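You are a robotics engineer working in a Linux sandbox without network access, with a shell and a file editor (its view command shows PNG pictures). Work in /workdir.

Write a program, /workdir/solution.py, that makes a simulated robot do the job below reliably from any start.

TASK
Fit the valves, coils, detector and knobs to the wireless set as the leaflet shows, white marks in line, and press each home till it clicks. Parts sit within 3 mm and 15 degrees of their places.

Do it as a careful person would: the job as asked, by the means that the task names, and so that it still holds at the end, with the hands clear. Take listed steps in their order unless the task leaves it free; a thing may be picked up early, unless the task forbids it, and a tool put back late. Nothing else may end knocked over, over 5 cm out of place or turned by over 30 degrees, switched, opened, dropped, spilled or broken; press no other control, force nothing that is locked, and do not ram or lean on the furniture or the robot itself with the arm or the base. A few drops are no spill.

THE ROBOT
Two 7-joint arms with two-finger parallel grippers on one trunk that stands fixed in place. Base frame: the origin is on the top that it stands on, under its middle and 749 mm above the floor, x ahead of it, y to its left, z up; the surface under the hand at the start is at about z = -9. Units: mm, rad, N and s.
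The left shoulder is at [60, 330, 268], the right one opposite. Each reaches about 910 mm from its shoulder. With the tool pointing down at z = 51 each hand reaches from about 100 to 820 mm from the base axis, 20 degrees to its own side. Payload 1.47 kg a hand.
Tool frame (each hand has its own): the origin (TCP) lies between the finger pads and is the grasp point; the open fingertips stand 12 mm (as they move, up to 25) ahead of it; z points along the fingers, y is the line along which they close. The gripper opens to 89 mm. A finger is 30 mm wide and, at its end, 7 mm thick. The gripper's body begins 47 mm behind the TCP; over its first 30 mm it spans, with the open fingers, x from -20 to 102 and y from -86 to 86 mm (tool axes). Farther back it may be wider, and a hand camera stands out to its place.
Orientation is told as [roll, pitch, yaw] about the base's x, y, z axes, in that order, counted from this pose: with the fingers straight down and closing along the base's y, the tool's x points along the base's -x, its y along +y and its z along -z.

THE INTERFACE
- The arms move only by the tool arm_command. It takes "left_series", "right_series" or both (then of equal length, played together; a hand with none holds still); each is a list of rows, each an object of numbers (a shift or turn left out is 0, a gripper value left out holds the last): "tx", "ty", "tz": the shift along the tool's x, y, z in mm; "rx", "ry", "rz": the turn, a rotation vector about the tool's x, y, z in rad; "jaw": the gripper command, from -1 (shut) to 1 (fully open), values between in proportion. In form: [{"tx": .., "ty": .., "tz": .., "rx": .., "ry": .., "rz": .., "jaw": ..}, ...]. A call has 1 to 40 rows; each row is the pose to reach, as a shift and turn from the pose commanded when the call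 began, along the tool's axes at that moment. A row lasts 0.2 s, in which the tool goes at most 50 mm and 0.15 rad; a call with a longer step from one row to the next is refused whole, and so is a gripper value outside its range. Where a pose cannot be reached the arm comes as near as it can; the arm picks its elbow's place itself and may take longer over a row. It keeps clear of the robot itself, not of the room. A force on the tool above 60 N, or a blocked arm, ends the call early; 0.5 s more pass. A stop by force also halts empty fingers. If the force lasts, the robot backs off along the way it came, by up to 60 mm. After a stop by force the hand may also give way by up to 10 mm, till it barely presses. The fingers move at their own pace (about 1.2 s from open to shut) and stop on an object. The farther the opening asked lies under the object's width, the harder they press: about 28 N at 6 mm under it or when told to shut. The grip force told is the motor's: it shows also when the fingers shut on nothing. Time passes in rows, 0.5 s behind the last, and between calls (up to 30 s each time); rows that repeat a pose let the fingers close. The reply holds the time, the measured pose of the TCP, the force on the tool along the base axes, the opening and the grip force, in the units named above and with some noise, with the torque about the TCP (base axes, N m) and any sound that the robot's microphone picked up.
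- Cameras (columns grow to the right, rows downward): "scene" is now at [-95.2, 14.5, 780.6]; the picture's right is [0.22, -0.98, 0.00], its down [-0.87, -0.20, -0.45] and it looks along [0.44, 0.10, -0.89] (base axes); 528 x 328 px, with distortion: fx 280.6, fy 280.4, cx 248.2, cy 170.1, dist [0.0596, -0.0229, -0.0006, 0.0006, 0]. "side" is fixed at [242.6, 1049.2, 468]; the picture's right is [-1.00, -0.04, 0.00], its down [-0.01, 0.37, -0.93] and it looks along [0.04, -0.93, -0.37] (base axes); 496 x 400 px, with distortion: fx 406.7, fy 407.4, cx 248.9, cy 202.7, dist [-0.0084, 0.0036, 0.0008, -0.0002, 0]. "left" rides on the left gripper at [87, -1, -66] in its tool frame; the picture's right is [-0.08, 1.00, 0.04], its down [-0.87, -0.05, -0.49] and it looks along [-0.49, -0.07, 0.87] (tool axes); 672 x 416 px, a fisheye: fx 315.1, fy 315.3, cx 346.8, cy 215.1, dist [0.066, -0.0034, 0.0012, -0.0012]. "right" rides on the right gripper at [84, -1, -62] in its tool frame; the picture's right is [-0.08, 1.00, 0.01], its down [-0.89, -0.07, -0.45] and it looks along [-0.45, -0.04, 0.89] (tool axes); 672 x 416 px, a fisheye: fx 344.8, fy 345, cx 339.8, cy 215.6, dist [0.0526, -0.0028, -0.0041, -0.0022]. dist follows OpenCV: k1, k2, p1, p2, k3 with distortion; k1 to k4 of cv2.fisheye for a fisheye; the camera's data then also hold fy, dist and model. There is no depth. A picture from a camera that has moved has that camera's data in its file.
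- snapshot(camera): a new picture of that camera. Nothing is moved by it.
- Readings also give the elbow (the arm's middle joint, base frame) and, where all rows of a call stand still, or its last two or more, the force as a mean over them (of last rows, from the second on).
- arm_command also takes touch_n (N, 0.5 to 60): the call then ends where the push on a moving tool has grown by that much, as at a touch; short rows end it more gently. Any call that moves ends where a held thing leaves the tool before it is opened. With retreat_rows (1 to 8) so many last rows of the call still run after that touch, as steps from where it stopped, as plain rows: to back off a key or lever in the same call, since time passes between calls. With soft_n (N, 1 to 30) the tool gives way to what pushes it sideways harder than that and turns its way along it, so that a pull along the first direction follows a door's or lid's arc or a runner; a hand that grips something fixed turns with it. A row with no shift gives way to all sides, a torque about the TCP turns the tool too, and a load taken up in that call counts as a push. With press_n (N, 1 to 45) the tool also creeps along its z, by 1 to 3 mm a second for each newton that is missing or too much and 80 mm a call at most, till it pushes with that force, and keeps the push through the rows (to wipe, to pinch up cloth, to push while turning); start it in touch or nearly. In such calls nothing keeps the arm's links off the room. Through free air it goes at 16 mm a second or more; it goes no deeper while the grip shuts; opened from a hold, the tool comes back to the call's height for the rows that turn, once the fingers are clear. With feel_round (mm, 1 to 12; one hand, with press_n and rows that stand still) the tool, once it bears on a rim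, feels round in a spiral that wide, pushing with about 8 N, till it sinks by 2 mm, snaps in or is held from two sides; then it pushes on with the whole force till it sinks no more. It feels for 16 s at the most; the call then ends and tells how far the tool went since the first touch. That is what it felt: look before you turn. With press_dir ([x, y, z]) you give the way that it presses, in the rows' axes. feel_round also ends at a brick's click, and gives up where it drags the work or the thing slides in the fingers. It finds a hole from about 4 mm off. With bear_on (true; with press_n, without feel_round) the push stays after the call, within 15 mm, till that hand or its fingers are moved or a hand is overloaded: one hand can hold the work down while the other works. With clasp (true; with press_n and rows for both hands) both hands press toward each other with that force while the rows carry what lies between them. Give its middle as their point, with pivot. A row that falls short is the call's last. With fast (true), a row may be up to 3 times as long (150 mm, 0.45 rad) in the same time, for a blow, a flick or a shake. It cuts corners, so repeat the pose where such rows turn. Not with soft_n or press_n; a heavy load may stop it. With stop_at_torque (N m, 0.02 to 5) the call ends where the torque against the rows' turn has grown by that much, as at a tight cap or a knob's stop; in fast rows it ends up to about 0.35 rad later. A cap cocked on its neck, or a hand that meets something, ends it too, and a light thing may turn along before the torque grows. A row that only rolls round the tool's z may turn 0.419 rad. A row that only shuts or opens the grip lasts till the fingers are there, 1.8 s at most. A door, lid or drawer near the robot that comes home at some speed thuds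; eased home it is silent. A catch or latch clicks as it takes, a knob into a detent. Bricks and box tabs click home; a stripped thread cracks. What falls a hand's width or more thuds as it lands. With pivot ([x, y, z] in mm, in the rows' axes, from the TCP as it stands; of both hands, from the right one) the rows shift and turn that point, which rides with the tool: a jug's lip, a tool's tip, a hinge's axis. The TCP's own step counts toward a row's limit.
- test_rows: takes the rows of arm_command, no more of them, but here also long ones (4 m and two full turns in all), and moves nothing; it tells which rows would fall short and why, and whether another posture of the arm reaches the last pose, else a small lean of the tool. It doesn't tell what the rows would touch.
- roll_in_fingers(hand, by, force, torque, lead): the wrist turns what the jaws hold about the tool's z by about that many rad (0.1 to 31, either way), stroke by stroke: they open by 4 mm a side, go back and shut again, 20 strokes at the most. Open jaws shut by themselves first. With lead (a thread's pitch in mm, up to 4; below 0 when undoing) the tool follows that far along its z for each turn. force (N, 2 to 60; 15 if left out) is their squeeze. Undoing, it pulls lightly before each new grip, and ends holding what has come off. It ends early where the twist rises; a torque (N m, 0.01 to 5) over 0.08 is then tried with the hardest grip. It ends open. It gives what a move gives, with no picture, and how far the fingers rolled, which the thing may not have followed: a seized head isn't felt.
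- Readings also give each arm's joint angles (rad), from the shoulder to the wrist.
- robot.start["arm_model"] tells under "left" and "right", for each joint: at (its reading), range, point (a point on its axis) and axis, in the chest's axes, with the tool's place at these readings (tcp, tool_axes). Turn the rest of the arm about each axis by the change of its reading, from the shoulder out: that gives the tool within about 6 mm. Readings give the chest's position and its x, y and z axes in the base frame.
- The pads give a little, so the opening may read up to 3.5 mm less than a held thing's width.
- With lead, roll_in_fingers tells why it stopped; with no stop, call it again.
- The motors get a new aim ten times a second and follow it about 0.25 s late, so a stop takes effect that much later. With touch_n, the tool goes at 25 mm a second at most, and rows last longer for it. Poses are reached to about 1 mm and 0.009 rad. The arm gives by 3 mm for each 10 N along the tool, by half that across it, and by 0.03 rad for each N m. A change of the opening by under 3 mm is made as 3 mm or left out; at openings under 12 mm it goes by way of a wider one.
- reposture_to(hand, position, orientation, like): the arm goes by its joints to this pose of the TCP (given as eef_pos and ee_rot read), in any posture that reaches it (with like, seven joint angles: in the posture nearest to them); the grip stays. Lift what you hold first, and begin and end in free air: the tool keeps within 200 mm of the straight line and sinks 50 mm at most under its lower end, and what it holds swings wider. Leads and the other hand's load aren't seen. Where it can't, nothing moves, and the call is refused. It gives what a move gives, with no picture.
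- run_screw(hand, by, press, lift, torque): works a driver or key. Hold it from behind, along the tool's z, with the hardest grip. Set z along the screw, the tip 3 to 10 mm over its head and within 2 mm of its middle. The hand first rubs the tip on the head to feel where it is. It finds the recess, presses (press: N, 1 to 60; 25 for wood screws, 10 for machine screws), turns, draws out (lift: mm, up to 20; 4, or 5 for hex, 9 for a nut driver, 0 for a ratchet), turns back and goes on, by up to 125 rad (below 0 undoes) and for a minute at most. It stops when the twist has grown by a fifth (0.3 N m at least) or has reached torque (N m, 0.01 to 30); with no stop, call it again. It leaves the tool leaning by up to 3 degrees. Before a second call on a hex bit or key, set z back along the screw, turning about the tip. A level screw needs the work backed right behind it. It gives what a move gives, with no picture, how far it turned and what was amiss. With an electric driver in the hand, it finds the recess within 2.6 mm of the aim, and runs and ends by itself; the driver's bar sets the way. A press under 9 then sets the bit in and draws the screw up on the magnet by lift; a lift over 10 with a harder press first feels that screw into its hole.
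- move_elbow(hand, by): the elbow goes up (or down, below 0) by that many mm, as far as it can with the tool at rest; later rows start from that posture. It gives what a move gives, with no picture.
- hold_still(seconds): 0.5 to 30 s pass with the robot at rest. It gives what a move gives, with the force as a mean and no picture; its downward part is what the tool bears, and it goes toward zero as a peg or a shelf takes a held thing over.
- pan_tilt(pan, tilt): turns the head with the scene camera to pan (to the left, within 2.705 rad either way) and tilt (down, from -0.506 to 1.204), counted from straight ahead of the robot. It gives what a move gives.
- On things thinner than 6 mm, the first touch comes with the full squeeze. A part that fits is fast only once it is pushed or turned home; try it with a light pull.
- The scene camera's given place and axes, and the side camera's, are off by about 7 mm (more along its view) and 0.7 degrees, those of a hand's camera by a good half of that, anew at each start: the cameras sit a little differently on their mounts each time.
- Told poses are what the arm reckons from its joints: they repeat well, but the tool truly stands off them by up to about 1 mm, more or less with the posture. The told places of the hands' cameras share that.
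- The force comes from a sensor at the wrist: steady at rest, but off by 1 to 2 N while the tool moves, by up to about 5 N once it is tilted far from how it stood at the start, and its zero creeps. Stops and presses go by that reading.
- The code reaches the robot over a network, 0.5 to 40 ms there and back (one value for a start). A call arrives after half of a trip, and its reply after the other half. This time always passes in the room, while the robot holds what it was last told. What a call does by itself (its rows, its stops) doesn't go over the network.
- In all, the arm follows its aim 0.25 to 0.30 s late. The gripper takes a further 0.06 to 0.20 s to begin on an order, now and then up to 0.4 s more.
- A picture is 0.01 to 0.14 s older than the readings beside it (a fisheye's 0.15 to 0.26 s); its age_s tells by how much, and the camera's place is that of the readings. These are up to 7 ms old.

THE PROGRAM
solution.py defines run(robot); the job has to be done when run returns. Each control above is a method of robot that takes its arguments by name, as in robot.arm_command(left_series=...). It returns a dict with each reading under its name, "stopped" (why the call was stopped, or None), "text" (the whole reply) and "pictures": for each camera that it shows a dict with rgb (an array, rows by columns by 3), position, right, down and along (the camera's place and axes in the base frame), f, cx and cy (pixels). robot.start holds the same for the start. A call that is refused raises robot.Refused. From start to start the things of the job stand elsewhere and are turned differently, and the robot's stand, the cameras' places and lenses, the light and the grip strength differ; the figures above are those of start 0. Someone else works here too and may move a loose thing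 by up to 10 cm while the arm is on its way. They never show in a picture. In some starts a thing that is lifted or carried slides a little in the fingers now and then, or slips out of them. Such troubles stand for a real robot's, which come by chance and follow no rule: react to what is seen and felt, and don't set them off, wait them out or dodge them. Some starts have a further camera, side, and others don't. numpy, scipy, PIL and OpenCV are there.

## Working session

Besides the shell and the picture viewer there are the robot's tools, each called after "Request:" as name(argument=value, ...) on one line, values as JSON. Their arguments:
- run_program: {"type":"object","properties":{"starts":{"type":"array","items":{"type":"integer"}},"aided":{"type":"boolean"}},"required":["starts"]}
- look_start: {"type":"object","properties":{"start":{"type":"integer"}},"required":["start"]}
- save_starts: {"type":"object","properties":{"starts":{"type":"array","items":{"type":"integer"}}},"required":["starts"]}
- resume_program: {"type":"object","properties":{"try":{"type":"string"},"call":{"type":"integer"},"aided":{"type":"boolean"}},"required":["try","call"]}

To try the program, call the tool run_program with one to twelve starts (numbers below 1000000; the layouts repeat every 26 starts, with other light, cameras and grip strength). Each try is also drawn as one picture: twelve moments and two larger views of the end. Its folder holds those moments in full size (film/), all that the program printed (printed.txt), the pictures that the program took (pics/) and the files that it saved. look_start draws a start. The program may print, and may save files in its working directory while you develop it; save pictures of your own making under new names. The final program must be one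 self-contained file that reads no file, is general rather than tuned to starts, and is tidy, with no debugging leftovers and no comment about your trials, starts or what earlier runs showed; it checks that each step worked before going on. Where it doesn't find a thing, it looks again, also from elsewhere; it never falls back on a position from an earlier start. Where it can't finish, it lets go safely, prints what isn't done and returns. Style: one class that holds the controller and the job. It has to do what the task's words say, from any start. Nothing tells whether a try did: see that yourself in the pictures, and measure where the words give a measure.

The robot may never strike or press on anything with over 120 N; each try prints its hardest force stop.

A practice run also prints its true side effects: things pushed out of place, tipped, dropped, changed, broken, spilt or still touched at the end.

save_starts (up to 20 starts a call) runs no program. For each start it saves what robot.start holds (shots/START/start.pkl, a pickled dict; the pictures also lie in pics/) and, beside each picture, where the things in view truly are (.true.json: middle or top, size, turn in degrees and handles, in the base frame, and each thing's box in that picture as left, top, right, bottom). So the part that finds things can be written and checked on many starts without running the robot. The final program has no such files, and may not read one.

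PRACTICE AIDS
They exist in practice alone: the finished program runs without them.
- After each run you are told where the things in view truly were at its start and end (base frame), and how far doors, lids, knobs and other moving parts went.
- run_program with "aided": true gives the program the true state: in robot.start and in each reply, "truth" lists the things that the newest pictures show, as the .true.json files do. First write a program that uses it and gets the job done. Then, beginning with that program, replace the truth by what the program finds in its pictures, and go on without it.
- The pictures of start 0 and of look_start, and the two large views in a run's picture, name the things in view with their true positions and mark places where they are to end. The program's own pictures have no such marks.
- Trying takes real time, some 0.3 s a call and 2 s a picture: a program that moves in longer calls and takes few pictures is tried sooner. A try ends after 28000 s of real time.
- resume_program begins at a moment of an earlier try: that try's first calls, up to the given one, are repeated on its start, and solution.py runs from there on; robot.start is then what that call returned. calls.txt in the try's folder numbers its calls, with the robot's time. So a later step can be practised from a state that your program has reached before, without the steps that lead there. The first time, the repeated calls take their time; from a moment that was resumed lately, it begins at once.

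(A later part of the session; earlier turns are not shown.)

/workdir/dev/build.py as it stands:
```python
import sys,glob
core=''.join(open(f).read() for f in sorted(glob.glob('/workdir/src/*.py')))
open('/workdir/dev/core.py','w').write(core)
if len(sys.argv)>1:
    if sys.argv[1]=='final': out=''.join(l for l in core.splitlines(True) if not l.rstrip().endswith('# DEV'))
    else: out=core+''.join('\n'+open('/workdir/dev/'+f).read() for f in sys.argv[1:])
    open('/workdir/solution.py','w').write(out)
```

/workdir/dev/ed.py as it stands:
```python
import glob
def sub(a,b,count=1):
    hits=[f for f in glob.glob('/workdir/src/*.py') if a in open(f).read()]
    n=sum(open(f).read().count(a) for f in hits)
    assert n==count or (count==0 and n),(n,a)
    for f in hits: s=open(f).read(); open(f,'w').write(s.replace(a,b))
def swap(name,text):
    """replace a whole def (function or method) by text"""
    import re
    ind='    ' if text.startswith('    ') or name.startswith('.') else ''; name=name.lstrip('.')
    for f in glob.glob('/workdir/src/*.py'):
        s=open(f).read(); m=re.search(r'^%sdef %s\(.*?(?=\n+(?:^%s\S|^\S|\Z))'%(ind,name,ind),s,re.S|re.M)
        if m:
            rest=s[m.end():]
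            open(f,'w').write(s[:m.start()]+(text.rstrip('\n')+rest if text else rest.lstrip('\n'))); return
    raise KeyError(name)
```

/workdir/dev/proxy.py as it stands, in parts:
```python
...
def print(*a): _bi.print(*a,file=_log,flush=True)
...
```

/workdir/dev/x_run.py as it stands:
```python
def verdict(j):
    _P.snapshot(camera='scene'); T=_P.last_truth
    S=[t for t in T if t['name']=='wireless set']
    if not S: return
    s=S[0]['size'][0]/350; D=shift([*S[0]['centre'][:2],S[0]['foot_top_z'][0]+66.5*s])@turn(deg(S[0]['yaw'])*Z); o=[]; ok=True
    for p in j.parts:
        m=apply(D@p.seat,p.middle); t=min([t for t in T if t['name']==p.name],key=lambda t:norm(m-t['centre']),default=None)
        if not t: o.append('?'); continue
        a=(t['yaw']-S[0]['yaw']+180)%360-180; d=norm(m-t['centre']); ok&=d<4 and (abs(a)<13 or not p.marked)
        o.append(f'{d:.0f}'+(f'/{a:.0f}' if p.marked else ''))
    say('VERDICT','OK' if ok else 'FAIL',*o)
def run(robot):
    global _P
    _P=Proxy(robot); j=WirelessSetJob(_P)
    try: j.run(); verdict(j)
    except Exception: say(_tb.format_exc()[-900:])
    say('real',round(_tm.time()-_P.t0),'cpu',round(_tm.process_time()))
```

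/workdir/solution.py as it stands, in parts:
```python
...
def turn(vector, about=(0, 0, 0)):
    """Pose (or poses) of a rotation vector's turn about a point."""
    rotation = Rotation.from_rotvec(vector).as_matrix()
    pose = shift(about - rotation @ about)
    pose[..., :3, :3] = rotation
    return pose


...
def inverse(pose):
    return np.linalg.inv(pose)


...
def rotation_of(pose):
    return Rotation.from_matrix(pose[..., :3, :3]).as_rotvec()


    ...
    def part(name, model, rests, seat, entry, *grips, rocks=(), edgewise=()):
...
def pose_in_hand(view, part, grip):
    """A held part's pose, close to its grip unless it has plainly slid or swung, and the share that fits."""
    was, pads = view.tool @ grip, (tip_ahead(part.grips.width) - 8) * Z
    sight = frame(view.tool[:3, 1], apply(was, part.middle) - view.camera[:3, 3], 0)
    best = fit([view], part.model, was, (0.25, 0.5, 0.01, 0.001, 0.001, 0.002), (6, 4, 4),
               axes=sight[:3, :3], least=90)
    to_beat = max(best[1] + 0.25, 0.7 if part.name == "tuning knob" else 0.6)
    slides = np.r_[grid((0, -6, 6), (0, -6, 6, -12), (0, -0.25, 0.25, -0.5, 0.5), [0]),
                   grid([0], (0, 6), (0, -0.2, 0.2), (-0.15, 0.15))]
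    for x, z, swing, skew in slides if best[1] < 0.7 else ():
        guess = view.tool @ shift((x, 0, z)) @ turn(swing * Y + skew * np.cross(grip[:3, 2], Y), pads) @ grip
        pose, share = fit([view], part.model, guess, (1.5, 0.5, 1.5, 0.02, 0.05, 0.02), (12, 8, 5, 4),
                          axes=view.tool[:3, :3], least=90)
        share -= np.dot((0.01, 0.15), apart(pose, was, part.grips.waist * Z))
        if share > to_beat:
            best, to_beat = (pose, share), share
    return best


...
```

```bash
cd /workdir/runs; for a in "026_start392 166" "036_start466 152" "027_start419 189" "028_start431 151" "037_start477 153" "037_start482 141" "036_start471 163"; do set -- $a; echo == $a; grep -B22 -A3 "^  #$2 " $1/log.txt | grep -v "swing\|look l\|look r" | cut -c1-200 | grep -v snap; done
```

```text
== 026_start392 166
located OFF [-30.7   52.01   0.54] yaw 52.3 tilt 0
mark 310.0 0.6849821976247349
PLAN tuning knob left True 1.0 (15, 0.2) [ 63.2  545.95  -2.03] [281.86  45.62  62.81]
  #152 next_step/take/set_jaw l t239.9 p[87.4, 566.2, 117.6] F[0.6, -0.2, 0.1] w34.8 g0.0   cpu 3.5
confirm 0.7632589886635225 (np.float64(0.8566342851624345), np.float64(0.03226564752821207))
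  both 0.7965797869336916 (np.float64(0.5825627519130144), np.float64(0.0001753110004829786)) low 0.00020370768386879234 [ 0. -0.  1.] OFF [-31.22  52.57   0.54] yaw 0.4 tilt 0
  #156 take/move/follow l t247.8 p[64.6, 551.6, 67.0] F[0.4, 0.1, 0.2] w34.8 g0.0  
  #157 take/move/follow l t249.8 p[64.7, 552.2, 32.3] F[0.2, 0.2, 0.0] w34.8 g0.0 {'touch_n': 7} 
  #158 next_step/take/set_jaw l t251.2 p[64.7, 551.8, 32.1] F[0.4, 0.2, -0.1] w26.8 g24.7  
  #159 rise/move/follow l t252.7 p[64.7, 551.4, 87.0] F[0.2, 0.2, -0.4] w26.8 g24.8  
in hand 0.9002298630476349  1.1502298630476349
grip [-0.09  0.73 -0.09] [ 0.01  0.   -0.  ] OFF [-31.51  52.19  55.49] yaw 0.5 tilt 0
GOAL tuning knob True 0.8 [281.86  45.62  62.81]
  #164 travel/move/follow l t260.7 p[281.5, 51.8, 164.6] F[0.3, -0.3, -0.1] w26.4 g24.2  
in hand 0.4337126658736332  0.6837126658736332
grip [ 0.   -0.15  0.  ] [ 0.  0. -0.] OFF [  19.59 -108.06   68.91] yaw 0.2 tilt 0
deck 0.8769364956906702 [0.46 0.11 0.  ]
== 036_start466 152
  #138 travel/move/follow r t237.0 p[286.2, 360.3, 87.6] F[-0.2, 0.1, 0.0] w34.8 g0.0  
confirm 0.8220858895705522 (np.float64(0.7032592935710547), np.float64(0.07060010927226334))
  both 0.72752817967603 (np.float64(0.3524567303867343), np.float64(0.00220411980670853)) low -0.00691691570229791 [0. 0. 1.] OFF [-0.56  0.33 -0.06] yaw -0.8 tilt 0
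  #141 take/move/follow r t239.2 p[284.5, 360.0, 67.4] F[0.0, 0.6, 0.3] w34.8 g0.0  
  #142 take/move/follow r t241.2 p[285.0, 360.2, 32.2] F[-0.5, 0.5, -0.2] w34.8 g0.0 {'touch_n': 7} 
  #143 next_step/take/set_jaw r t242.7 p[284.9, 360.3, 32.4] F[-0.3, 0.3, 0.1] w26.8 g25.7  
  #144 rise/move/follow r t244.3 p[284.5, 360.4, 88.2] F[0.0, 0.7, -0.3] w26.8 g25.3  
in hand 0.6862325994637991  0.9362325994637991
grip [-0.26  0.34 -0.27] [ 0.  0. -0.] OFF [-0.43  0.31  0.55] yaw -0.9 tilt 0
GOAL tuning knob True 0.6 [293.28  64.19  63.74]
in hand 0.6405465864466497  0.8905465864466497
grip [-0.07  0.11 -0.07] [ 0.  0. -0.] OFF [-0.1  -0.38  0.18] yaw -0.4 tilt 0
deck 0.7957945949199537 [-0.22 -0.68 -0.  ] 
  #150 insert/move/follow r t253.8 p[293.6, 68.6, 122.3] F[-0.3, 0.3, -0.2] w26.4 g24.1 {'touch_n': 7}  cpu 0.9
in hand 0.4510575679564983 SLID 0.7102939228649866
grip [ 3.17 -2.61 -1.27] [ 7.95 11.9  -2.05] OFF [-0.86  0.72  0.47] yaw -11.3 tilt 1
deck 0.7703834749942996 [-0.09 -0.32  0.  ] 
== 027_start419 189
confirm 0.8380617608224349 (np.float64(0.4393603076604268), np.float64(0.04413903792669549))
  both 0.8151778953424781 (np.float64(0.2003008421011427), np.float64(0.0006888322905375736)) low -0.025983920650229825 [0. 0. 1.] OFF [0.44 0.03 0.45] yaw 0.7 tilt 0
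  #171 take/move/follow l t288.5 p[61.7, 89.0, 69.6] F[-0.3, 0.1, -0.3] w34.7 g0.1  
  #172 take/move/follow l t290.5 p[61.3, 89.2, 34.5] F[-0.4, 0.0, 0.2] w34.7 g0.1 {'touch_n': 7} 
  #173 next_step/take/set_jaw l t291.8 p[61.3, 89.2, 34.5] F[-0.4, 0.1, 0.0] w26.4 g22.7  
  #174 rise/move/follow l t293.4 p[61.8, 89.0, 89.8] F[-0.5, 0.1, -0.3] w26.4 g21.9  
in hand 0.7593913776047536  1.0093913776047536
grip [-0.17  0.1  -0.18] [ 0.  0. -0.] OFF [ 0.57 -0.43 55.53] yaw 0.7 tilt 0
GOAL tuning knob True 0.6 [ 281.84 -142.56   64.32]
  #177 rise/move/follow l t296.6 p[62.7, 89.3, 250.2] F[0.0, -0.1, -0.5] w26.4 g22.4  
  #187 travel/move/follow l t322.1 p[282.9, -148.0, 166.5] F[-0.1, 0.1, -0.4] w26.4 g21.0  
in hand 0.5186100722075221  0.7686100722075221
grip [0.05 0.14 0.04] [-0.  0.  0.] OFF [  18.87 -108.74   67.18] yaw -1.0 tilt 0
deck 0.8248817116690875 [ 0.08  0.28 -0.01]
== 028_start431 151
  #138 travel/move/follow r t230.3 p[80.7, 77.5, 85.8] F[0.2, -0.2, 0.5] w36.0 g0.0  
confirm 0.8228003380031116 (np.float64(0.4226167830883227), np.float64(0.012469379418150394))
  both 0.8439838716017143 (np.float64(0.19298505560261325), np.float64(0.0006779974629473592)) low -0.002346813994567265 [-0.  0.  1.] OFF [-0.12 -0.34 -0.29] yaw 0.4 tilt 0
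  #141 take/move/follow r t232.4 p[82.3, 77.6, 66.2] F[0.0, -0.2, 0.1] w36.0 g0.1  
  #142 take/move/follow r t234.4 p[82.0, 77.5, 31.1] F[-0.1, -0.2, 0.5] w36.0 g0.1 {'touch_n': 7} 
  #143 next_step/take/set_jaw r t235.8 p[82.0, 77.5, 31.2] F[-0.1, -0.3, 0.7] w27.6 g24.7  
  #144 rise/move/follow r t237.3 p[82.5, 77.9, 86.2] F[0.1, -0.1, -0.1] w27.6 g24.7  
in hand 0.5001987378986558  0.7501987378986558
grip [-0.05 -0.08 -0.06] [-0.  0.  0.] OFF [ 0.13  0.09 54.56] yaw 0.2 tilt 0
GOAL tuning knob True 1.0 [ 308.57 -113.43   66.15]
  #147 rise/move/follow r t240.4 p[81.8, 78.0, 205.7] F[0.1, 0.0, -0.4] w27.6 g23.7   cpu 0.9
  #149 travel/move/follow r t245.4 p[294.7, -115.4, 167.0] F[0.3, -0.1, 0.1] w27.6 g23.7  
in hand 0.3720485895332989  0.7
grip [-0.02 -0.18 -0.03] [-0.  0.  0.] OFF [  13.84 -114.72   68.26] yaw 0.5 tilt 0
deck 0.7999155021342692 [-0.28 -0.57  0.  ] 
== 037_start477 153
mark 4.0 0.7286815643304573
PLAN tuning knob left True 1.7 (15, 1.1) [165.94 488.34  -0.06] [272.7   11.08  63.36]
  #138 next_step/take/set_jaw l t221.2 p[265.2, 456.3, 71.1] F[0.6, -0.6, 0.4] w33.9 g0.2   cpu 5.2
  #139 rise/move/follow l t222.0 p[264.9, 456.6, 110.8] F[0.3, -0.5, 0.0] w33.9 g0.2  
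confirm 0.82879281891285 (np.float64(0.8063671805977425), np.float64(0.04714775788227363))
  both 0.7820202166373338 (np.float64(0.44432820344784346), np.float64(2.5563568101964145e-05)) low -0.01989023730590414 [0. 0. 1.] OFF [-0.23  1.02  0.23] yaw -0.7 tilt 0
  #143 take/move/follow l t227.5 p[172.5, 496.8, 68.6] F[0.6, -0.2, 0.5] w33.9 g0.0  
  #144 take/move/follow l t229.4 p[172.5, 497.4, 33.1] F[0.4, 0.1, 0.3] w33.9 g0.0 {'touch_n': 7} 
  #145 next_step/take/set_jaw l t230.8 p[172.5, 497.5, 33.1] F[0.6, -0.1, 0.3] w25.9 g25.0  
  #146 rise/move/follow l t232.3 p[171.9, 497.0, 88.4] F[0.7, -0.1, 0.0] w25.9 g25.4  
in hand 0.6355570884347819  0.8855570884347819
grip [0.04 0.05 0.03] [ 0.  0. -0.] OFF [-0.66  0.41 54.95] yaw -0.8 tilt 0
GOAL tuning knob True 0.6 [272.7   11.08  63.36]
  #151 travel/move/follow l t240.6 p[261.6, 10.1, 164.9] F[0.6, -0.3, -0.1] w25.9 g24.9  
in hand 0.6178771624111211  0.8678771624111211
grip [0.05 0.11 0.04] [ 0. -0. -0.] OFF [  -2.66 -109.07   68.27] yaw -0.6 tilt 0
deck 0.8439352500570173 [-0.61 -0.74  0.01] 
== 037_start482 141
spot tuning knob [(np.float64(0.62), 2, np.float64(1.0)), (np.float64(0.41), 2, np.float64(1.0)), (np.float64(0.25), 6, np.float64(-0.34))]
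located OFF [ 0.73  0.65 -0.69] yaw 0.5 tilt 0
mark 358.0 0.6279559352176025
PLAN tuning knob left True 1.7 (30, 0.3) [195.74 430.52  -3.99] [370.34 196.99  64.99]
  #128 next_step/take/set_jaw l t199.5 p[280.1, 496.7, 105.2] F[0.2, -0.4, 1.3] w36.7 g0.2   cpu 5.5
confirm 0.6738859723272154 (np.float64(0.35802186397775443), np.float64(0.03679933224470244))
  both 0.7728962449296143 (np.float64(0.19218917371465993), np.float64(1.0103367189447244e-05)) low 0.00397239356469159 [0. 0. 1.] OFF [ 1.04  0.5  -0.69] yaw 0.4 tilt 0
  #132 take/move/follow l t204.2 p[201.5, 429.8, 67.1] F[0.0, -0.1, 1.7] w36.7 g0.1  
  #133 take/move/follow l t206.1 p[201.4, 429.9, 32.5] F[-0.1, -0.2, 1.9] w36.7 g0.1 {'touch_n': 7} 
  #134 next_step/take/set_jaw l t207.7 p[201.6, 430.0, 32.5] F[0.0, -0.2, 1.9] w28.6 g24.0  
  #135 rise/move/follow l t209.2 p[201.9, 429.8, 87.8] F[0.0, -0.1, 1.4] w28.6 g23.8  
in hand 0.7978723404255319  1.047872340425532
grip [-0.32  0.22 -0.3 ] [ 0.  0. -0.] OFF [ 1.04  0.64 53.95] yaw 0.5 tilt 0
GOAL tuning knob True 1.5 [370.34 196.99  64.99]
  #139 travel/move/follow l t213.7 p[371.6, 202.3, 169.1] F[0.0, -0.1, -0.2] w28.6 g23.7  
in hand 0.6410496906795567  0.8910496906795567
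grip [0.06 0.14 0.07] [ 0. -0. -0.] OFF [ 22.71 115.99  67.09] yaw 1.3 tilt 0
deck 0.5801521432772463 [-0.08  0.94 -0.02] 
== 036_start471 163
located OFF [ 0.35 -0.48  0.68] yaw 1.1 tilt 0
mark 0.0 0.6452741622919516
PLAN tuning knob left True 3.4 (15, 2.8) [62.47 83.55  0.2 ] [ 281.75 -142.14   64.57]
  #149 next_step/take/set_jaw l t240.5 p[132.6, 118.3, 114.0] F[0.1, 0.1, 0.1] w34.4 g0.1   cpu 4.8
  #151 travel/move/follow l t248.3 p[57.7, 83.4, 91.5] F[0.3, 0.2, 0.2] w34.4 g0.0  
confirm 0.8859999123832344 (np.float64(0.37863478806035494), np.float64(0.016578106520461672))
  both 0.8330798940743652 (np.float64(0.17016914366039854), np.float64(0.0019623553847627337)) low 0.011884879248510477 [-0. -0.  1.] OFF [ 0.19 -0.81  0.69] yaw 0.6 tilt 0
  #154 take/move/follow l t250.4 p[58.3, 83.1, 71.5] F[0.3, 0.3, 0.3] w34.4 g0.0  
  #155 take/move/follow l t252.3 p[58.1, 82.9, 37.1] F[0.2, 0.1, -0.1] w34.4 g0.0 {'touch_n': 7} 
  #156 next_step/take/set_jaw l t253.8 p[58.0, 83.1, 36.9] F[0.4, 0.0, -0.1] w26.4 g25.2  
  #157 rise/move/follow l t255.4 p[57.6, 83.2, 92.5] F[0.3, 0.0, -0.3] w26.4 g25.1  
in hand 0.8297903211595516  1.0797903211595516
grip [-0.05  0.38 -0.01] [ 0.  0. -0.] OFF [-0.26 -0.51 56.03] yaw 0.6 tilt 0
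GOAL tuning knob True 0.6 [ 281.75 -142.14   64.57]
  #160 rise/move/follow l t258.1 p[58.2, 83.3, 252.4] F[0.4, -0.2, 0.2] w26.4 g25.3  
in hand 0.8834853151969739  1.133485315196974
grip [0.11 0.09 0.1 ] [-0. -0.  0.] OFF [  18.75 -107.48   67.67] yaw -0.1 tilt 0
deck 0.7941792169212838 [-0.32  0.1   0.01] 
```

```bash
cd /workdir/runs; cat 0[23]*/log.txt | grep VERDICT | python3 -c "
import sys,numpy as np
K=[];V=[]
for l in sys.stdin:
    w=l.split()[2:]
    for i,x in enumerate(w):
        if '/' in x and float(x.split('/')[0])<5: (K if i<2 else V).append(abs(float(x.split('/')[1])))
print(len(K),sorted(K)[-30:]);print(len(V),sorted(V)[-20:])"
```

```text
204 [2.0, 2.0, 2.0, 2.0, 2.0, 2.0, 2.0, 2.0, 2.0, 2.0, 2.0, 2.0, 2.0, 2.0, 2.0, 3.0, 3.0, 3.0, 3.0, 3.0, 3.0, 3.0, 4.0, 5.0, 5.0, 5.0, 6.0, 6.0, 6.0, 12.0]
407 [2.0, 2.0, 2.0, 2.0, 2.0, 2.0, 2.0, 2.0, 2.0, 2.0, 2.0, 2.0, 2.0, 2.0, 2.0, 2.0, 3.0, 4.0, 4.0, 5.0]
```

```bash
cd /workdir/dev; cat > tmp.py <<'E'
from ed import *
sub('''        share -= np.dot((0.01, 0.15), apart''','''        if part.marked:
            pose = pose @ turn(rotation_of(inverse(pose) @ was) * Z)
        share -= np.dot((0.01, 0.15), apart''')
E
python3 tmp.py; python3 build.py final; python3 lint.py; awk 'length>112{print FILENAME": "FNR": "length}' ../solution.py; python3 build.py proxy.py x_run.py
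```

```text
unused def __init__
unused globals {'run'}
fit_part undefined {'trouble'}
run undefined {'trouble'}
attrs never read set() {None}
```

Request:
run_program(starts=[487,494,495,496,497,498,499,500,501,502], aided=true)

```text
start 487: the program ran to its end; ended at 1225 s after 807 calls; force stops 0; side effects: none; picture: runs/040_start487/film.png
truly, at the start (base frame, mm): wireless set middle [223.0, -38.0, 35.0], turned -104.0 degrees; green valve middle [455.0, -67.0, 12.0], turned -17.0 degrees; red valve middle [425.0, -263.0, 17.0], turned 28.0 degrees; blue valve middle [174.0, -397.0, 12.0], turned 92.0 degrees; yellow valve middle [560.0, -212.0, 12.0], turned -46.0 degrees; orange coil middle [421.0, 198.0, 5.0], turned -16.0 degrees; purple coil middle [419.0, 50.0, 5.0], turned -111.0 degrees; crystal detector middle [83.0, 221.0, 5.0], turned -5.0 degrees; tuning knob middle [410.0, 335.0, 8.0], turned -176.0 degrees; small knob middle [148.0, 304.0, 8.0], turned 72.0 degrees; tuning knob middle [304.0, 348.0, 8.0], turned 72.0 degrees; coil block middle [309.0, 235.0, 6.0], turned -53.0 degrees; leaflet middle [597.0, 59.0, 130.0], turned -81.0 degrees; valve block middle [348.0, -316.0, 2.0], turned -76.0 degrees
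truly, at the end (base frame, mm): wireless set middle [223.0, -38.0, 35.0], turned -104.0 degrees; green valve middle [247.0, -109.0, 98.0], turned -104.0 degrees; red valve middle [274.0, 4.0, 98.0], turned -104.0 degrees; blue valve middle [234.0, -165.0, 98.0], turned -103.0 degrees; yellow valve middle [261.0, -53.0, 98.0], turned -103.0 degrees; orange coil middle [290.0, 66.0, 99.0], turned -104.0 degrees; purple coil middle [218.0, 83.0, 93.0], turned -103.0 degrees; crystal detector middle [203.0, 21.0, 81.0], turned -104.0 degrees; tuning knob middle [186.0, -42.0, 71.0], turned -103.0 degrees; small knob middle [173.0, -95.0, 71.0], turned 64.0 degrees; tuning knob middle [160.0, -147.0, 71.0], turned -103.0 degrees
drag crystal detector [168. 142.   0.] [-0.34  0.57 -0.75]
drag crystal detector [107. 105.   0.] [-0.52  0.29 -0.8 ]
TROUBLE blue valve it slipped out of the fingers
VERDICT OK 0/1 1/1 1 0 1 2 2/0 1/1 1/0 1/1
real 1678 cpu 231

start 494: the program ran to its end; ended at 1178 s after 747 calls; force stops 0; side effects: none; picture: runs/040_start494/film.png
truly, at the start (base frame, mm): wireless set middle [314.0, 73.0, 33.0], turned -101.0 degrees; green valve middle [154.0, 77.0, 8.0], turned 51.0 degrees; red valve middle [85.0, -189.0, 8.0], turned 82.0 degrees; blue valve middle [147.0, -60.0, 8.0], turned -45.0 degrees; yellow valve middle [449.0, -45.0, 8.0], turned -52.0 degrees; orange coil middle [399.0, 391.0, 0.0], turned -49.0 degrees; purple coil middle [223.0, 427.0, 0.0], turned -3.0 degrees; crystal detector middle [611.0, 448.0, 0.0], turned 75.0 degrees; tuning knob middle [603.0, 256.0, 3.0], turned -5.0 degrees; small knob middle [149.0, 255.0, 3.0], turned 75.0 degrees; tuning knob middle [509.0, 388.0, 3.0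], turned 139.0 degrees; leaflet middle [607.0, 16.0, 114.0], turned -102.0 degrees; valve block middle [277.0, -207.0, -3.0], turned -104.0 degrees
truly, at the end (base frame, mm): wireless set middle [314.0, 73.0, 33.0], turned -101.0 degrees; green valve middle [345.0, -3.0, 101.0], turned -99.0 degrees; red valve middle [368.0, 121.0, 101.0], turned -100.0 degrees; blue valve middle [334.0, -65.0, 101.0], turned -99.0 degrees; yellow valve middle [356.0, 59.0, 101.0], turned -100.0 degrees; orange coil middle [381.0, 189.0, 102.0], turned -100.0 degrees; purple coil middle [301.0, 204.0, 96.0], turned -100.0 degrees; crystal detector middle [288.0, 135.0, 83.0], turned -100.0 degrees; tuning knob middle [252.0, -49.0, 72.0], turned -100.0 degrees; small knob middle [263.0, 8.0, 72.0], turned 66.0 degrees; tuning knob middle [273.0, 66.0, 72.0], turned -101.0 degrees
drag yellow valve [-53. -28.   0.] [-0.18  0.08 -0.98]
rake yellow valve [-10. -69.  -0.] [-0.  0. -1.]
VERDICT OK 1/0 1/1 1 2 2 2 1/1 1/1 1/2 1/2
real 1623 cpu 216

start 495: the program ran to its end; ended at 1056 s after 695 calls; force stops 0; side effects: none; picture: runs/040_start495/film.png
truly, at the start (base frame, mm): wireless set middle [315.0, 96.0, 39.0], turned -80.0 degrees; green valve middle [554.0, -213.0, 13.0], turned 116.0 degrees; red valve middle [398.0, -318.0, 13.0], turned 145.0 degrees; blue valve middle [283.0, -249.0, 20.0], turned -146.0 degrees; yellow valve middle [213.0, -149.0, 13.0], turned -132.0 degrees; orange coil middle [400.0, 383.0, 5.0], turned -43.0 degrees; purple coil middle [475.0, 447.0, 5.0], turned -162.0 degrees; crystal detector middle [254.0, 486.0, 5.0], turned 84.0 degrees; tuning knob middle [59.0, 202.0, 8.0], turned -75.0 degrees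; small knob middle [90.0, 475.0, 8.0], turned 89.0 degrees; tuning knob middle [323.0, 491.0, 8.0], turned -157.0 degrees; leaflet middle [575.0, 143.0, 127.0], turned -85.0 degrees; valve block middle [358.0, -190.0, 2.0], turned -81.0 degrees
truly, at the end (base frame, mm): wireless set middle [315.0, 96.0, 39.0], turned -80.0 degrees; green valve middle [371.0, 36.0, 107.0], turned -79.0 degrees; red valve middle [348.0, 160.0, 107.0], turned -79.0 degrees; blue valve middle [382.0, -26.0, 107.0], turned -79.0 degrees; yellow valve middle [359.0, 98.0, 107.0], turned -80.0 degrees; orange coil middle [336.0, 230.0, 108.0], turned -79.0 degrees; purple coil middle [255.0, 215.0, 102.0], turned -80.0 degrees; crystal detector middle [268.0, 146.0, 89.0], turned -80.0 degrees; tuning knob middle [279.0, 75.0, 78.0], turned -80.0 degrees; small knob middle [290.0, 17.0, 78.0], turned -89.0 degrees; tuning knob middle [300.0, -41.0, 78.0], turned -80.0 degrees
VERDICT OK 1/0 1/0 1 2 2 2 2/1 2/0 1/1 1/1
real 1465 cpu 191

start 496: the program ran to its end; ended at 1021 s after 680 calls; force stops 0; side effects: none; picture: runs/040_start496/film.png
truly, at the start (base frame, mm): wireless set middle [296.0, 174.0, 37.0], turned -80.0 degrees; green valve middle [457.0, 137.0, 14.0], turned -75.0 degrees; red valve middle [112.0, -63.0, 14.0], turned 164.0 degrees; blue valve middle [183.0, -196.0, 14.0], turned 159.0 degrees; yellow valve middle [511.0, -147.0, 14.0], turned 19.0 degrees; orange coil middle [400.0, 385.0, 6.0], turned -158.0 degrees; purple coil middle [436.0, 561.0, 6.0], turned 111.0 degrees; crystal detector middle [207.0, 601.0, 6.0], turned -169.0 degrees; tuning knob middle [94.0, 494.0, 9.0], turned -108.0 degrees; small knob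 middle [151.0, 194.0, 9.0], turned -4.0 degrees; tuning knob middle [281.0, 514.0, 9.0], turned 51.0 degrees; leaflet middle [581.0, 243.0, 137.0], turned -78.0 degrees; valve block middle [358.0, -139.0, 3.0], turned -65.0 degrees
truly, at the end (base frame, mm): wireless set middle [296.0, 174.0, 37.0], turned -80.0 degrees; green valve middle [348.0, 117.0, 101.0], turned -80.0 degrees; red valve middle [328.0, 234.0, 101.0], turned -79.0 degrees; blue valve middle [359.0, 59.0, 101.0], turned -81.0 degrees; yellow valve middle [339.0, 176.0, 102.0], turned -80.0 degrees; orange coil middle [317.0, 299.0, 102.0], turned -80.0 degrees; purple coil middle [241.0, 285.0, 96.0], turned -80.0 degrees; crystal detector middle [253.0, 220.0, 85.0], turned -80.0 degrees; tuning knob middle [263.0, 154.0, 74.0], turned -80.0 degrees; small knob middle [272.0, 100.0, 74.0], turned 6.0 degrees; tuning knob middle [282.0, 45.0, 74.0], turned -79.0 degrees
TROUBLE tuning knob it is no longer where it was
drag orange coil [-40. 216.   0.] [-0.  0. -1.]
VERDICT OK 1/0 1/1 0 2 1 1 0/1 1/0 1/0 0/-1
real 1448 cpu 188

start 497: the program ran to its end; ended at 1179 s after 738 calls; force stops 0; side effects: none; picture: runs/040_start497/film.png
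truly, at the start (base frame, mm): wireless set middle [296.0, -15.0, 39.0], turned -80.0 degrees; green valve middle [542.0, -219.0, 16.0], turned -87.0 degrees; red valve middle [232.0, -337.0, 16.0], turned 145.0 degrees; blue valve middle [427.0, -440.0, 16.0], turned -127.0 degrees; yellow valve middle [501.0, -285.0, 16.0], turned 94.0 degrees; orange coil middle [421.0, 207.0, 8.0], turned 161.0 degrees; purple coil middle [422.0, 415.0, 8.0], turned -87.0 degrees; crystal detector middle [426.0, 59.0, 8.0], turned 78.0 degrees; tuning knob middle [62.0, 84.0, 11.0], turned 99.0 degrees; small knob middle [341.0, 334.0, 11.0], turned -127.0 degrees; tuning knob middle [226.0, 351.0, 11.0], turned 177.0 degrees; coil block middle [294.0, 235.0, 38.0], turned 98.0 degrees; leaflet middle [617.0, 54.0, 127.0], turned -77.0 degrees; valve block middle [359.0, -309.0, 6.0], turned -76.0 degrees
truly, at the end (base frame, mm): wireless set middle [296.0, -15.0, 39.0], turned -80.0 degrees; green valve middle [348.0, -71.0, 103.0], turned -79.0 degrees; red valve middle [327.0, 44.0, 103.0], turned -81.0 degrees; blue valve middle [358.0, -129.0, 103.0], turned -80.0 degrees; yellow valve middle [337.0, -14.0, 103.0], turned -81.0 degrees; orange coil middle [317.0, 109.0, 104.0], turned -80.0 degrees; purple coil middle [242.0, 96.0, 98.0], turned -80.0 degrees; crystal detector middle [253.0, 32.0, 86.0], turned 100.0 degrees; tuning knob middle [263.0, -34.0, 76.0], turned -82.0 degrees; small knob middle [272.0, -88.0, 76.0], turned 158.0 degrees; tuning knob middle [281.0, -143.0, 76.0], turned -79.0 degrees
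VERDICT OK 1/-2 1/1 1 1 1 1 1/-1 1/-1 1/1 1/0
real 1612 cpu 187

start 498: the program ran to its end; ended at 1178 s after 740 calls; force stops 0; side effects: none; picture: runs/040_start498/film.png
truly, at the start (base frame, mm): wireless set middle [297.0, 206.0, 41.0], turned -80.0 degrees; green valve middle [146.0, -33.0, 17.0], turned 2.0 degrees; red valve middle [235.0, -41.0, 16.0], turned 132.0 degrees; blue valve middle [127.0, 63.0, 17.0], turned -137.0 degrees; yellow valve middle [204.0, -164.0, 16.0], turned -129.0 degrees; orange coil middle [80.0, 538.0, 8.0], turned -172.0 degrees; purple coil middle [186.0, 562.0, 9.0], turned -3.0 degrees; crystal detector middle [442.0, 253.0, 9.0], turned -35.0 degrees; tuning knob middle [253.0, 552.0, 12.0], turned -79.0 degrees; small knob middle [444.0, 442.0, 12.0], turned 161.0 degrees; tuning knob middle [437.0, 625.0, 12.0], turned 30.0 degrees; leaflet middle [621.0, 240.0, 124.0], turned -78.0 degrees; valve block middle [342.0, -91.0, 6.0], turned 101.0 degrees
truly, at the end (base frame, mm): wireless set middle [297.0, 206.0, 41.0], turned -80.0 degrees; green valve middle [352.0, 148.0, 107.0], turned -78.0 degrees; red valve middle [331.0, 269.0, 108.0], turned -79.0 degrees; blue valve middle [363.0, 88.0, 107.0], turned -81.0 degrees; yellow valve middle [341.0, 208.0, 107.0], turned -80.0 degrees; orange coil middle [318.0, 336.0, 108.0], turned -79.0 degrees; purple coil middle [240.0, 322.0, 102.0], turned -79.0 degrees; crystal detector middle [252.0, 254.0, 90.0], turned -79.0 degrees; tuning knob middle [263.0, 186.0, 79.0], turned -79.0 degrees; small knob middle [273.0, 129.0, 79.0], turned 76.0 degrees; tuning knob middle [284.0, 73.0, 79.0], turned -79.0 degrees
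VERDICT OK 1/1 2/1 1 1 1 1 1/1 0/0 1/2 1/-1
real 1614 cpu 208

start 499: the program ran to its end; ended at 1082 s after 714 calls; force stops 0; side effects: none; picture: runs/040_start499/film.png
truly, at the start (base frame, mm): wireless set middle [247.0, 51.0, 42.0], turned 78.0 degrees; green valve middle [455.0, -123.0, 15.0], turned 72.0 degrees; red valve middle [147.0, -249.0, 15.0], turned 116.0 degrees; blue valve middle [439.0, -376.0, 15.0], turned 129.0 degrees; yellow valve middle [461.0, -254.0, 15.0], turned -95.0 degrees; orange coil middle [386.0, 441.0, 7.0], turned 51.0 degrees; purple coil middle [660.0, 396.0, 7.0], turned 162.0 degrees; crystal detector middle [454.0, -7.0, 7.0], turned -171.0 degrees; tuning knob middle [467.0, 159.0, 10.0], turned -98.0 degrees; small knob middle [192.0, 294.0, 10.0], turned -4.0 degrees; tuning knob middle [562.0, 346.0, 10.0], turned 91.0 degrees; coil block middle [406.0, 300.0, 8.0], turned -101.0 degrees; leaflet middle [651.0, -52.0, 135.0], turned -96.0 degrees; valve block middle [312.0, -250.0, 4.0], turned -103.0 degrees
truly, at the end (base frame, mm): wireless set middle [247.0, 51.0, 42.0], turned 78.0 degrees; green valve middle [216.0, 133.0, 114.0], turned 79.0 degrees; red valve middle [190.0, 2.0, 114.0], turned 79.0 degrees; blue valve middle [229.0, 198.0, 114.0], turned 78.0 degrees; yellow valve middle [202.0, 67.0, 114.0], turned 78.0 degrees; orange coil middle [173.0, -71.0, 115.0], turned -102.0 degrees; purple coil middle [258.0, -88.0, 109.0], turned -102.0 degrees; crystal detector middle [273.0, -16.0, 95.0], turned -101.0 degrees; tuning knob middle [290.0, 58.0, 83.0], turned 78.0 degrees; small knob middle [303.0, 119.0, 83.0], turned -27.0 degrees; tuning knob middle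 [316.0, 180.0, 83.0], turned 78.0 degrees
TROUBLE orange coil the set had to be measured anew
VERDICT OK 1/0 1/0 1 2 2 2 2/1 1/0 1/1 1/0
real 1515 cpu 185

start 500: the program ran to its end; ended at 1262 s after 799 calls; force stops 0; side effects: none; picture: runs/040_start500/film.png
truly, at the start (base frame, mm): wireless set middle [231.0, -103.0, 34.0], turned 94.0 degrees; green valve middle [445.0, -13.0, 8.0], turned 81.0 degrees; red valve middle [467.0, -273.0, 8.0], turned -64.0 degrees; blue valve middle [478.0, -370.0, 8.0], turned 155.0 degrees; yellow valve middle [449.0, -151.0, 8.0], turned 97.0 degrees; orange coil middle [256.0, 367.0, -1.0], turned -148.0 degrees; purple coil middle [128.0, 235.0, 0.0], turned -65.0 degrees; crystal detector middle [224.0, 183.0, 0.0], turned -116.0 degrees; tuning knob middle [553.0, 312.0, 3.0], turned 122.0 degrees; small knob middle [192.0, 134.0, 3.0], turned 157.0 degrees; tuning knob middle [375.0, 281.0, 3.0], turned 51.0 degrees; coil block middle [346.0, 161.0, 1.0], turned -91.0 degrees; leaflet middle [644.0, 6.0, 116.0], turned -95.0 degrees
truly, at the end (base frame, mm): wireless set middle [231.0, -103.0, 34.0], turned 94.0 degrees; green valve middle [181.0, -34.0, 105.0], turned 94.0 degrees; red valve middle [189.0, -165.0, 105.0], turned 95.0 degrees; blue valve middle [177.0, 31.0, 105.0], turned 94.0 degrees; yellow valve middle [185.0, -100.0, 105.0], turned 94.0 degrees; orange coil middle [193.0, -238.0, 106.0], turned -86.0 degrees; purple coil middle [278.0, -233.0, 100.0], turned -87.0 degrees; crystal detector middle [273.0, -160.0, 86.0], turned 93.0 degrees; tuning knob middle [271.0, -86.0, 75.0], turned 82.0 degrees; small knob middle [267.0, -24.0, 75.0], turned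 166.0 degrees; tuning knob middle [263.0, 37.0, 75.0], turned 98.0 degrees
drag crystal detector [ 3. 60.  0.] [-0.03  0.12 -0.99]
drag purple coil [214.  52.   0.] [-0.07  0.6  -0.79]
TROUBLE purple coil the set had to be measured anew
TROUBLE orange coil the left arm finds no way to its goal
VERDICT OK 1/-12 2/4 2 1 2 2 1/1 1/0 2/0 2/0
real 1721 cpu 215

start 501: the program ran to its end; ended at 1208 s after 755 calls; force stops 0; side effects: none; picture: runs/040_start501/film.png
truly, at the start (base frame, mm): wireless set middle [365.0, 90.0, 33.0], turned -98.0 degrees; green valve middle [414.0, -198.0, 10.0], turned 125.0 degrees; red valve middle [94.0, -116.0, 10.0], turned -70.0 degrees; blue valve middle [159.0, -8.0, 10.0], turned -37.0 degrees; yellow valve middle [230.0, -295.0, 10.0], turned -67.0 degrees; orange coil middle [294.0, 478.0, 2.0], turned 62.0 degrees; purple coil middle [651.0, 455.0, 2.0], turned 167.0 degrees; crystal detector middle [164.0, 172.0, 2.0], turned -47.0 degrees; tuning knob middle [519.0, 423.0, 5.0], turned 3.0 degrees; small knob middle [591.0, 280.0, 5.0], turned -52.0 degrees; tuning knob middle [418.0, 472.0, 5.0], turned 29.0 degrees; leaflet middle [659.0, -18.0, 130.0], turned -109.0 degrees; coil block middle [434.0, 336.0, 3.0], turned -103.0 degrees; valve block middle [294.0, -190.0, 0.0], turned -104.0 degrees
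truly, at the end (base frame, mm): wireless set middle [365.0, 90.0, 33.0], turned -98.0 degrees; green valve middle [395.0, 20.0, 96.0], turned -96.0 degrees; red valve middle [413.0, 136.0, 96.0], turned -99.0 degrees; blue valve middle [388.0, -37.0, 96.0], turned -98.0 degrees; yellow valve middle [405.0, 78.0, 96.0], turned -99.0 degrees; orange coil middle [423.0, 200.0, 97.0], turned -98.0 degrees; purple coil middle [348.0, 211.0, 91.0], turned -98.0 degrees; crystal detector middle [339.0, 147.0, 79.0], turned -98.0 degrees; tuning knob middle [327.0, 82.0, 69.0], turned -98.0 degrees; small knob middle [319.0, 28.0, 69.0], turned -60.0 degrees; tuning knob middle [312.0, -26.0, 69.0], turned -99.0 degrees
VERDICT OK 1/0 1/-1 1 1 1 2 1/-1 1/-1 2/2 1/0
real 1641 cpu 201

start 502: the program ran to its end; ended at 1051 s after 695 calls; force stops 0; side effects: none; picture: runs/040_start502/film.png
truly, at the start (base frame, mm): wireless set middle [280.0, 203.0, 39.0], turned 87.0 degrees; green valve middle [270.0, -209.0, 13.0], turned -106.0 degrees; red valve middle [408.0, -39.0, 13.0], turned 8.0 degrees; blue valve middle [261.0, -116.0, 46.0], turned -108.0 degrees; yellow valve middle [87.0, -5.0, 13.0], turned -173.0 degrees; orange coil middle [187.0, 607.0, 4.0], turned 101.0 degrees; purple coil middle [139.0, 487.0, 4.0], turned 87.0 degrees; crystal detector middle [332.0, 570.0, 5.0], turned -91.0 degrees; tuning knob middle [402.0, 678.0, 8.0], turned 66.0 degrees; small knob middle [430.0, 349.0, 8.0], turned -23.0 degrees; tuning knob middle [410.0, 542.0, 8.0], turned 80.0 degrees; leaflet middle [581.0, 170.0, 131.0], turned -93.0 degrees; valve block middle [305.0, -88.0, 1.0], turned -100.0 degrees
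truly, at the end (base frame, mm): wireless set middle [280.0, 203.0, 39.0], turned 87.0 degrees; green valve middle [238.0, 277.0, 110.0], turned 86.0 degrees; red valve middle [231.0, 146.0, 109.0], turned 88.0 degrees; blue valve middle [243.0, 342.0, 110.0], turned 87.0 degrees; yellow valve middle [235.0, 212.0, 109.0], turned 87.0 degrees; orange coil middle [227.0, 74.0, 110.0], turned -93.0 degrees; purple coil middle [311.0, 70.0, 104.0], turned -94.0 degrees; crystal detector middle [315.0, 142.0, 91.0], turned -93.0 degrees; tuning knob middle [327.0, 338.0, 79.0], turned 88.0 degrees; small knob middle [324.0, 277.0, 79.0], turned -30.0 degrees; tuning knob middle [321.0, 216.0, 79.0], turned 88.0 degrees
drag yellow valve [  21. -149.    0.] [-0.52 -0.18 -0.84]
VERDICT OK 1/1 0/1 1 2 1 1 1/1 1/0 1/-1 2/0
real 1440 cpu 194
```

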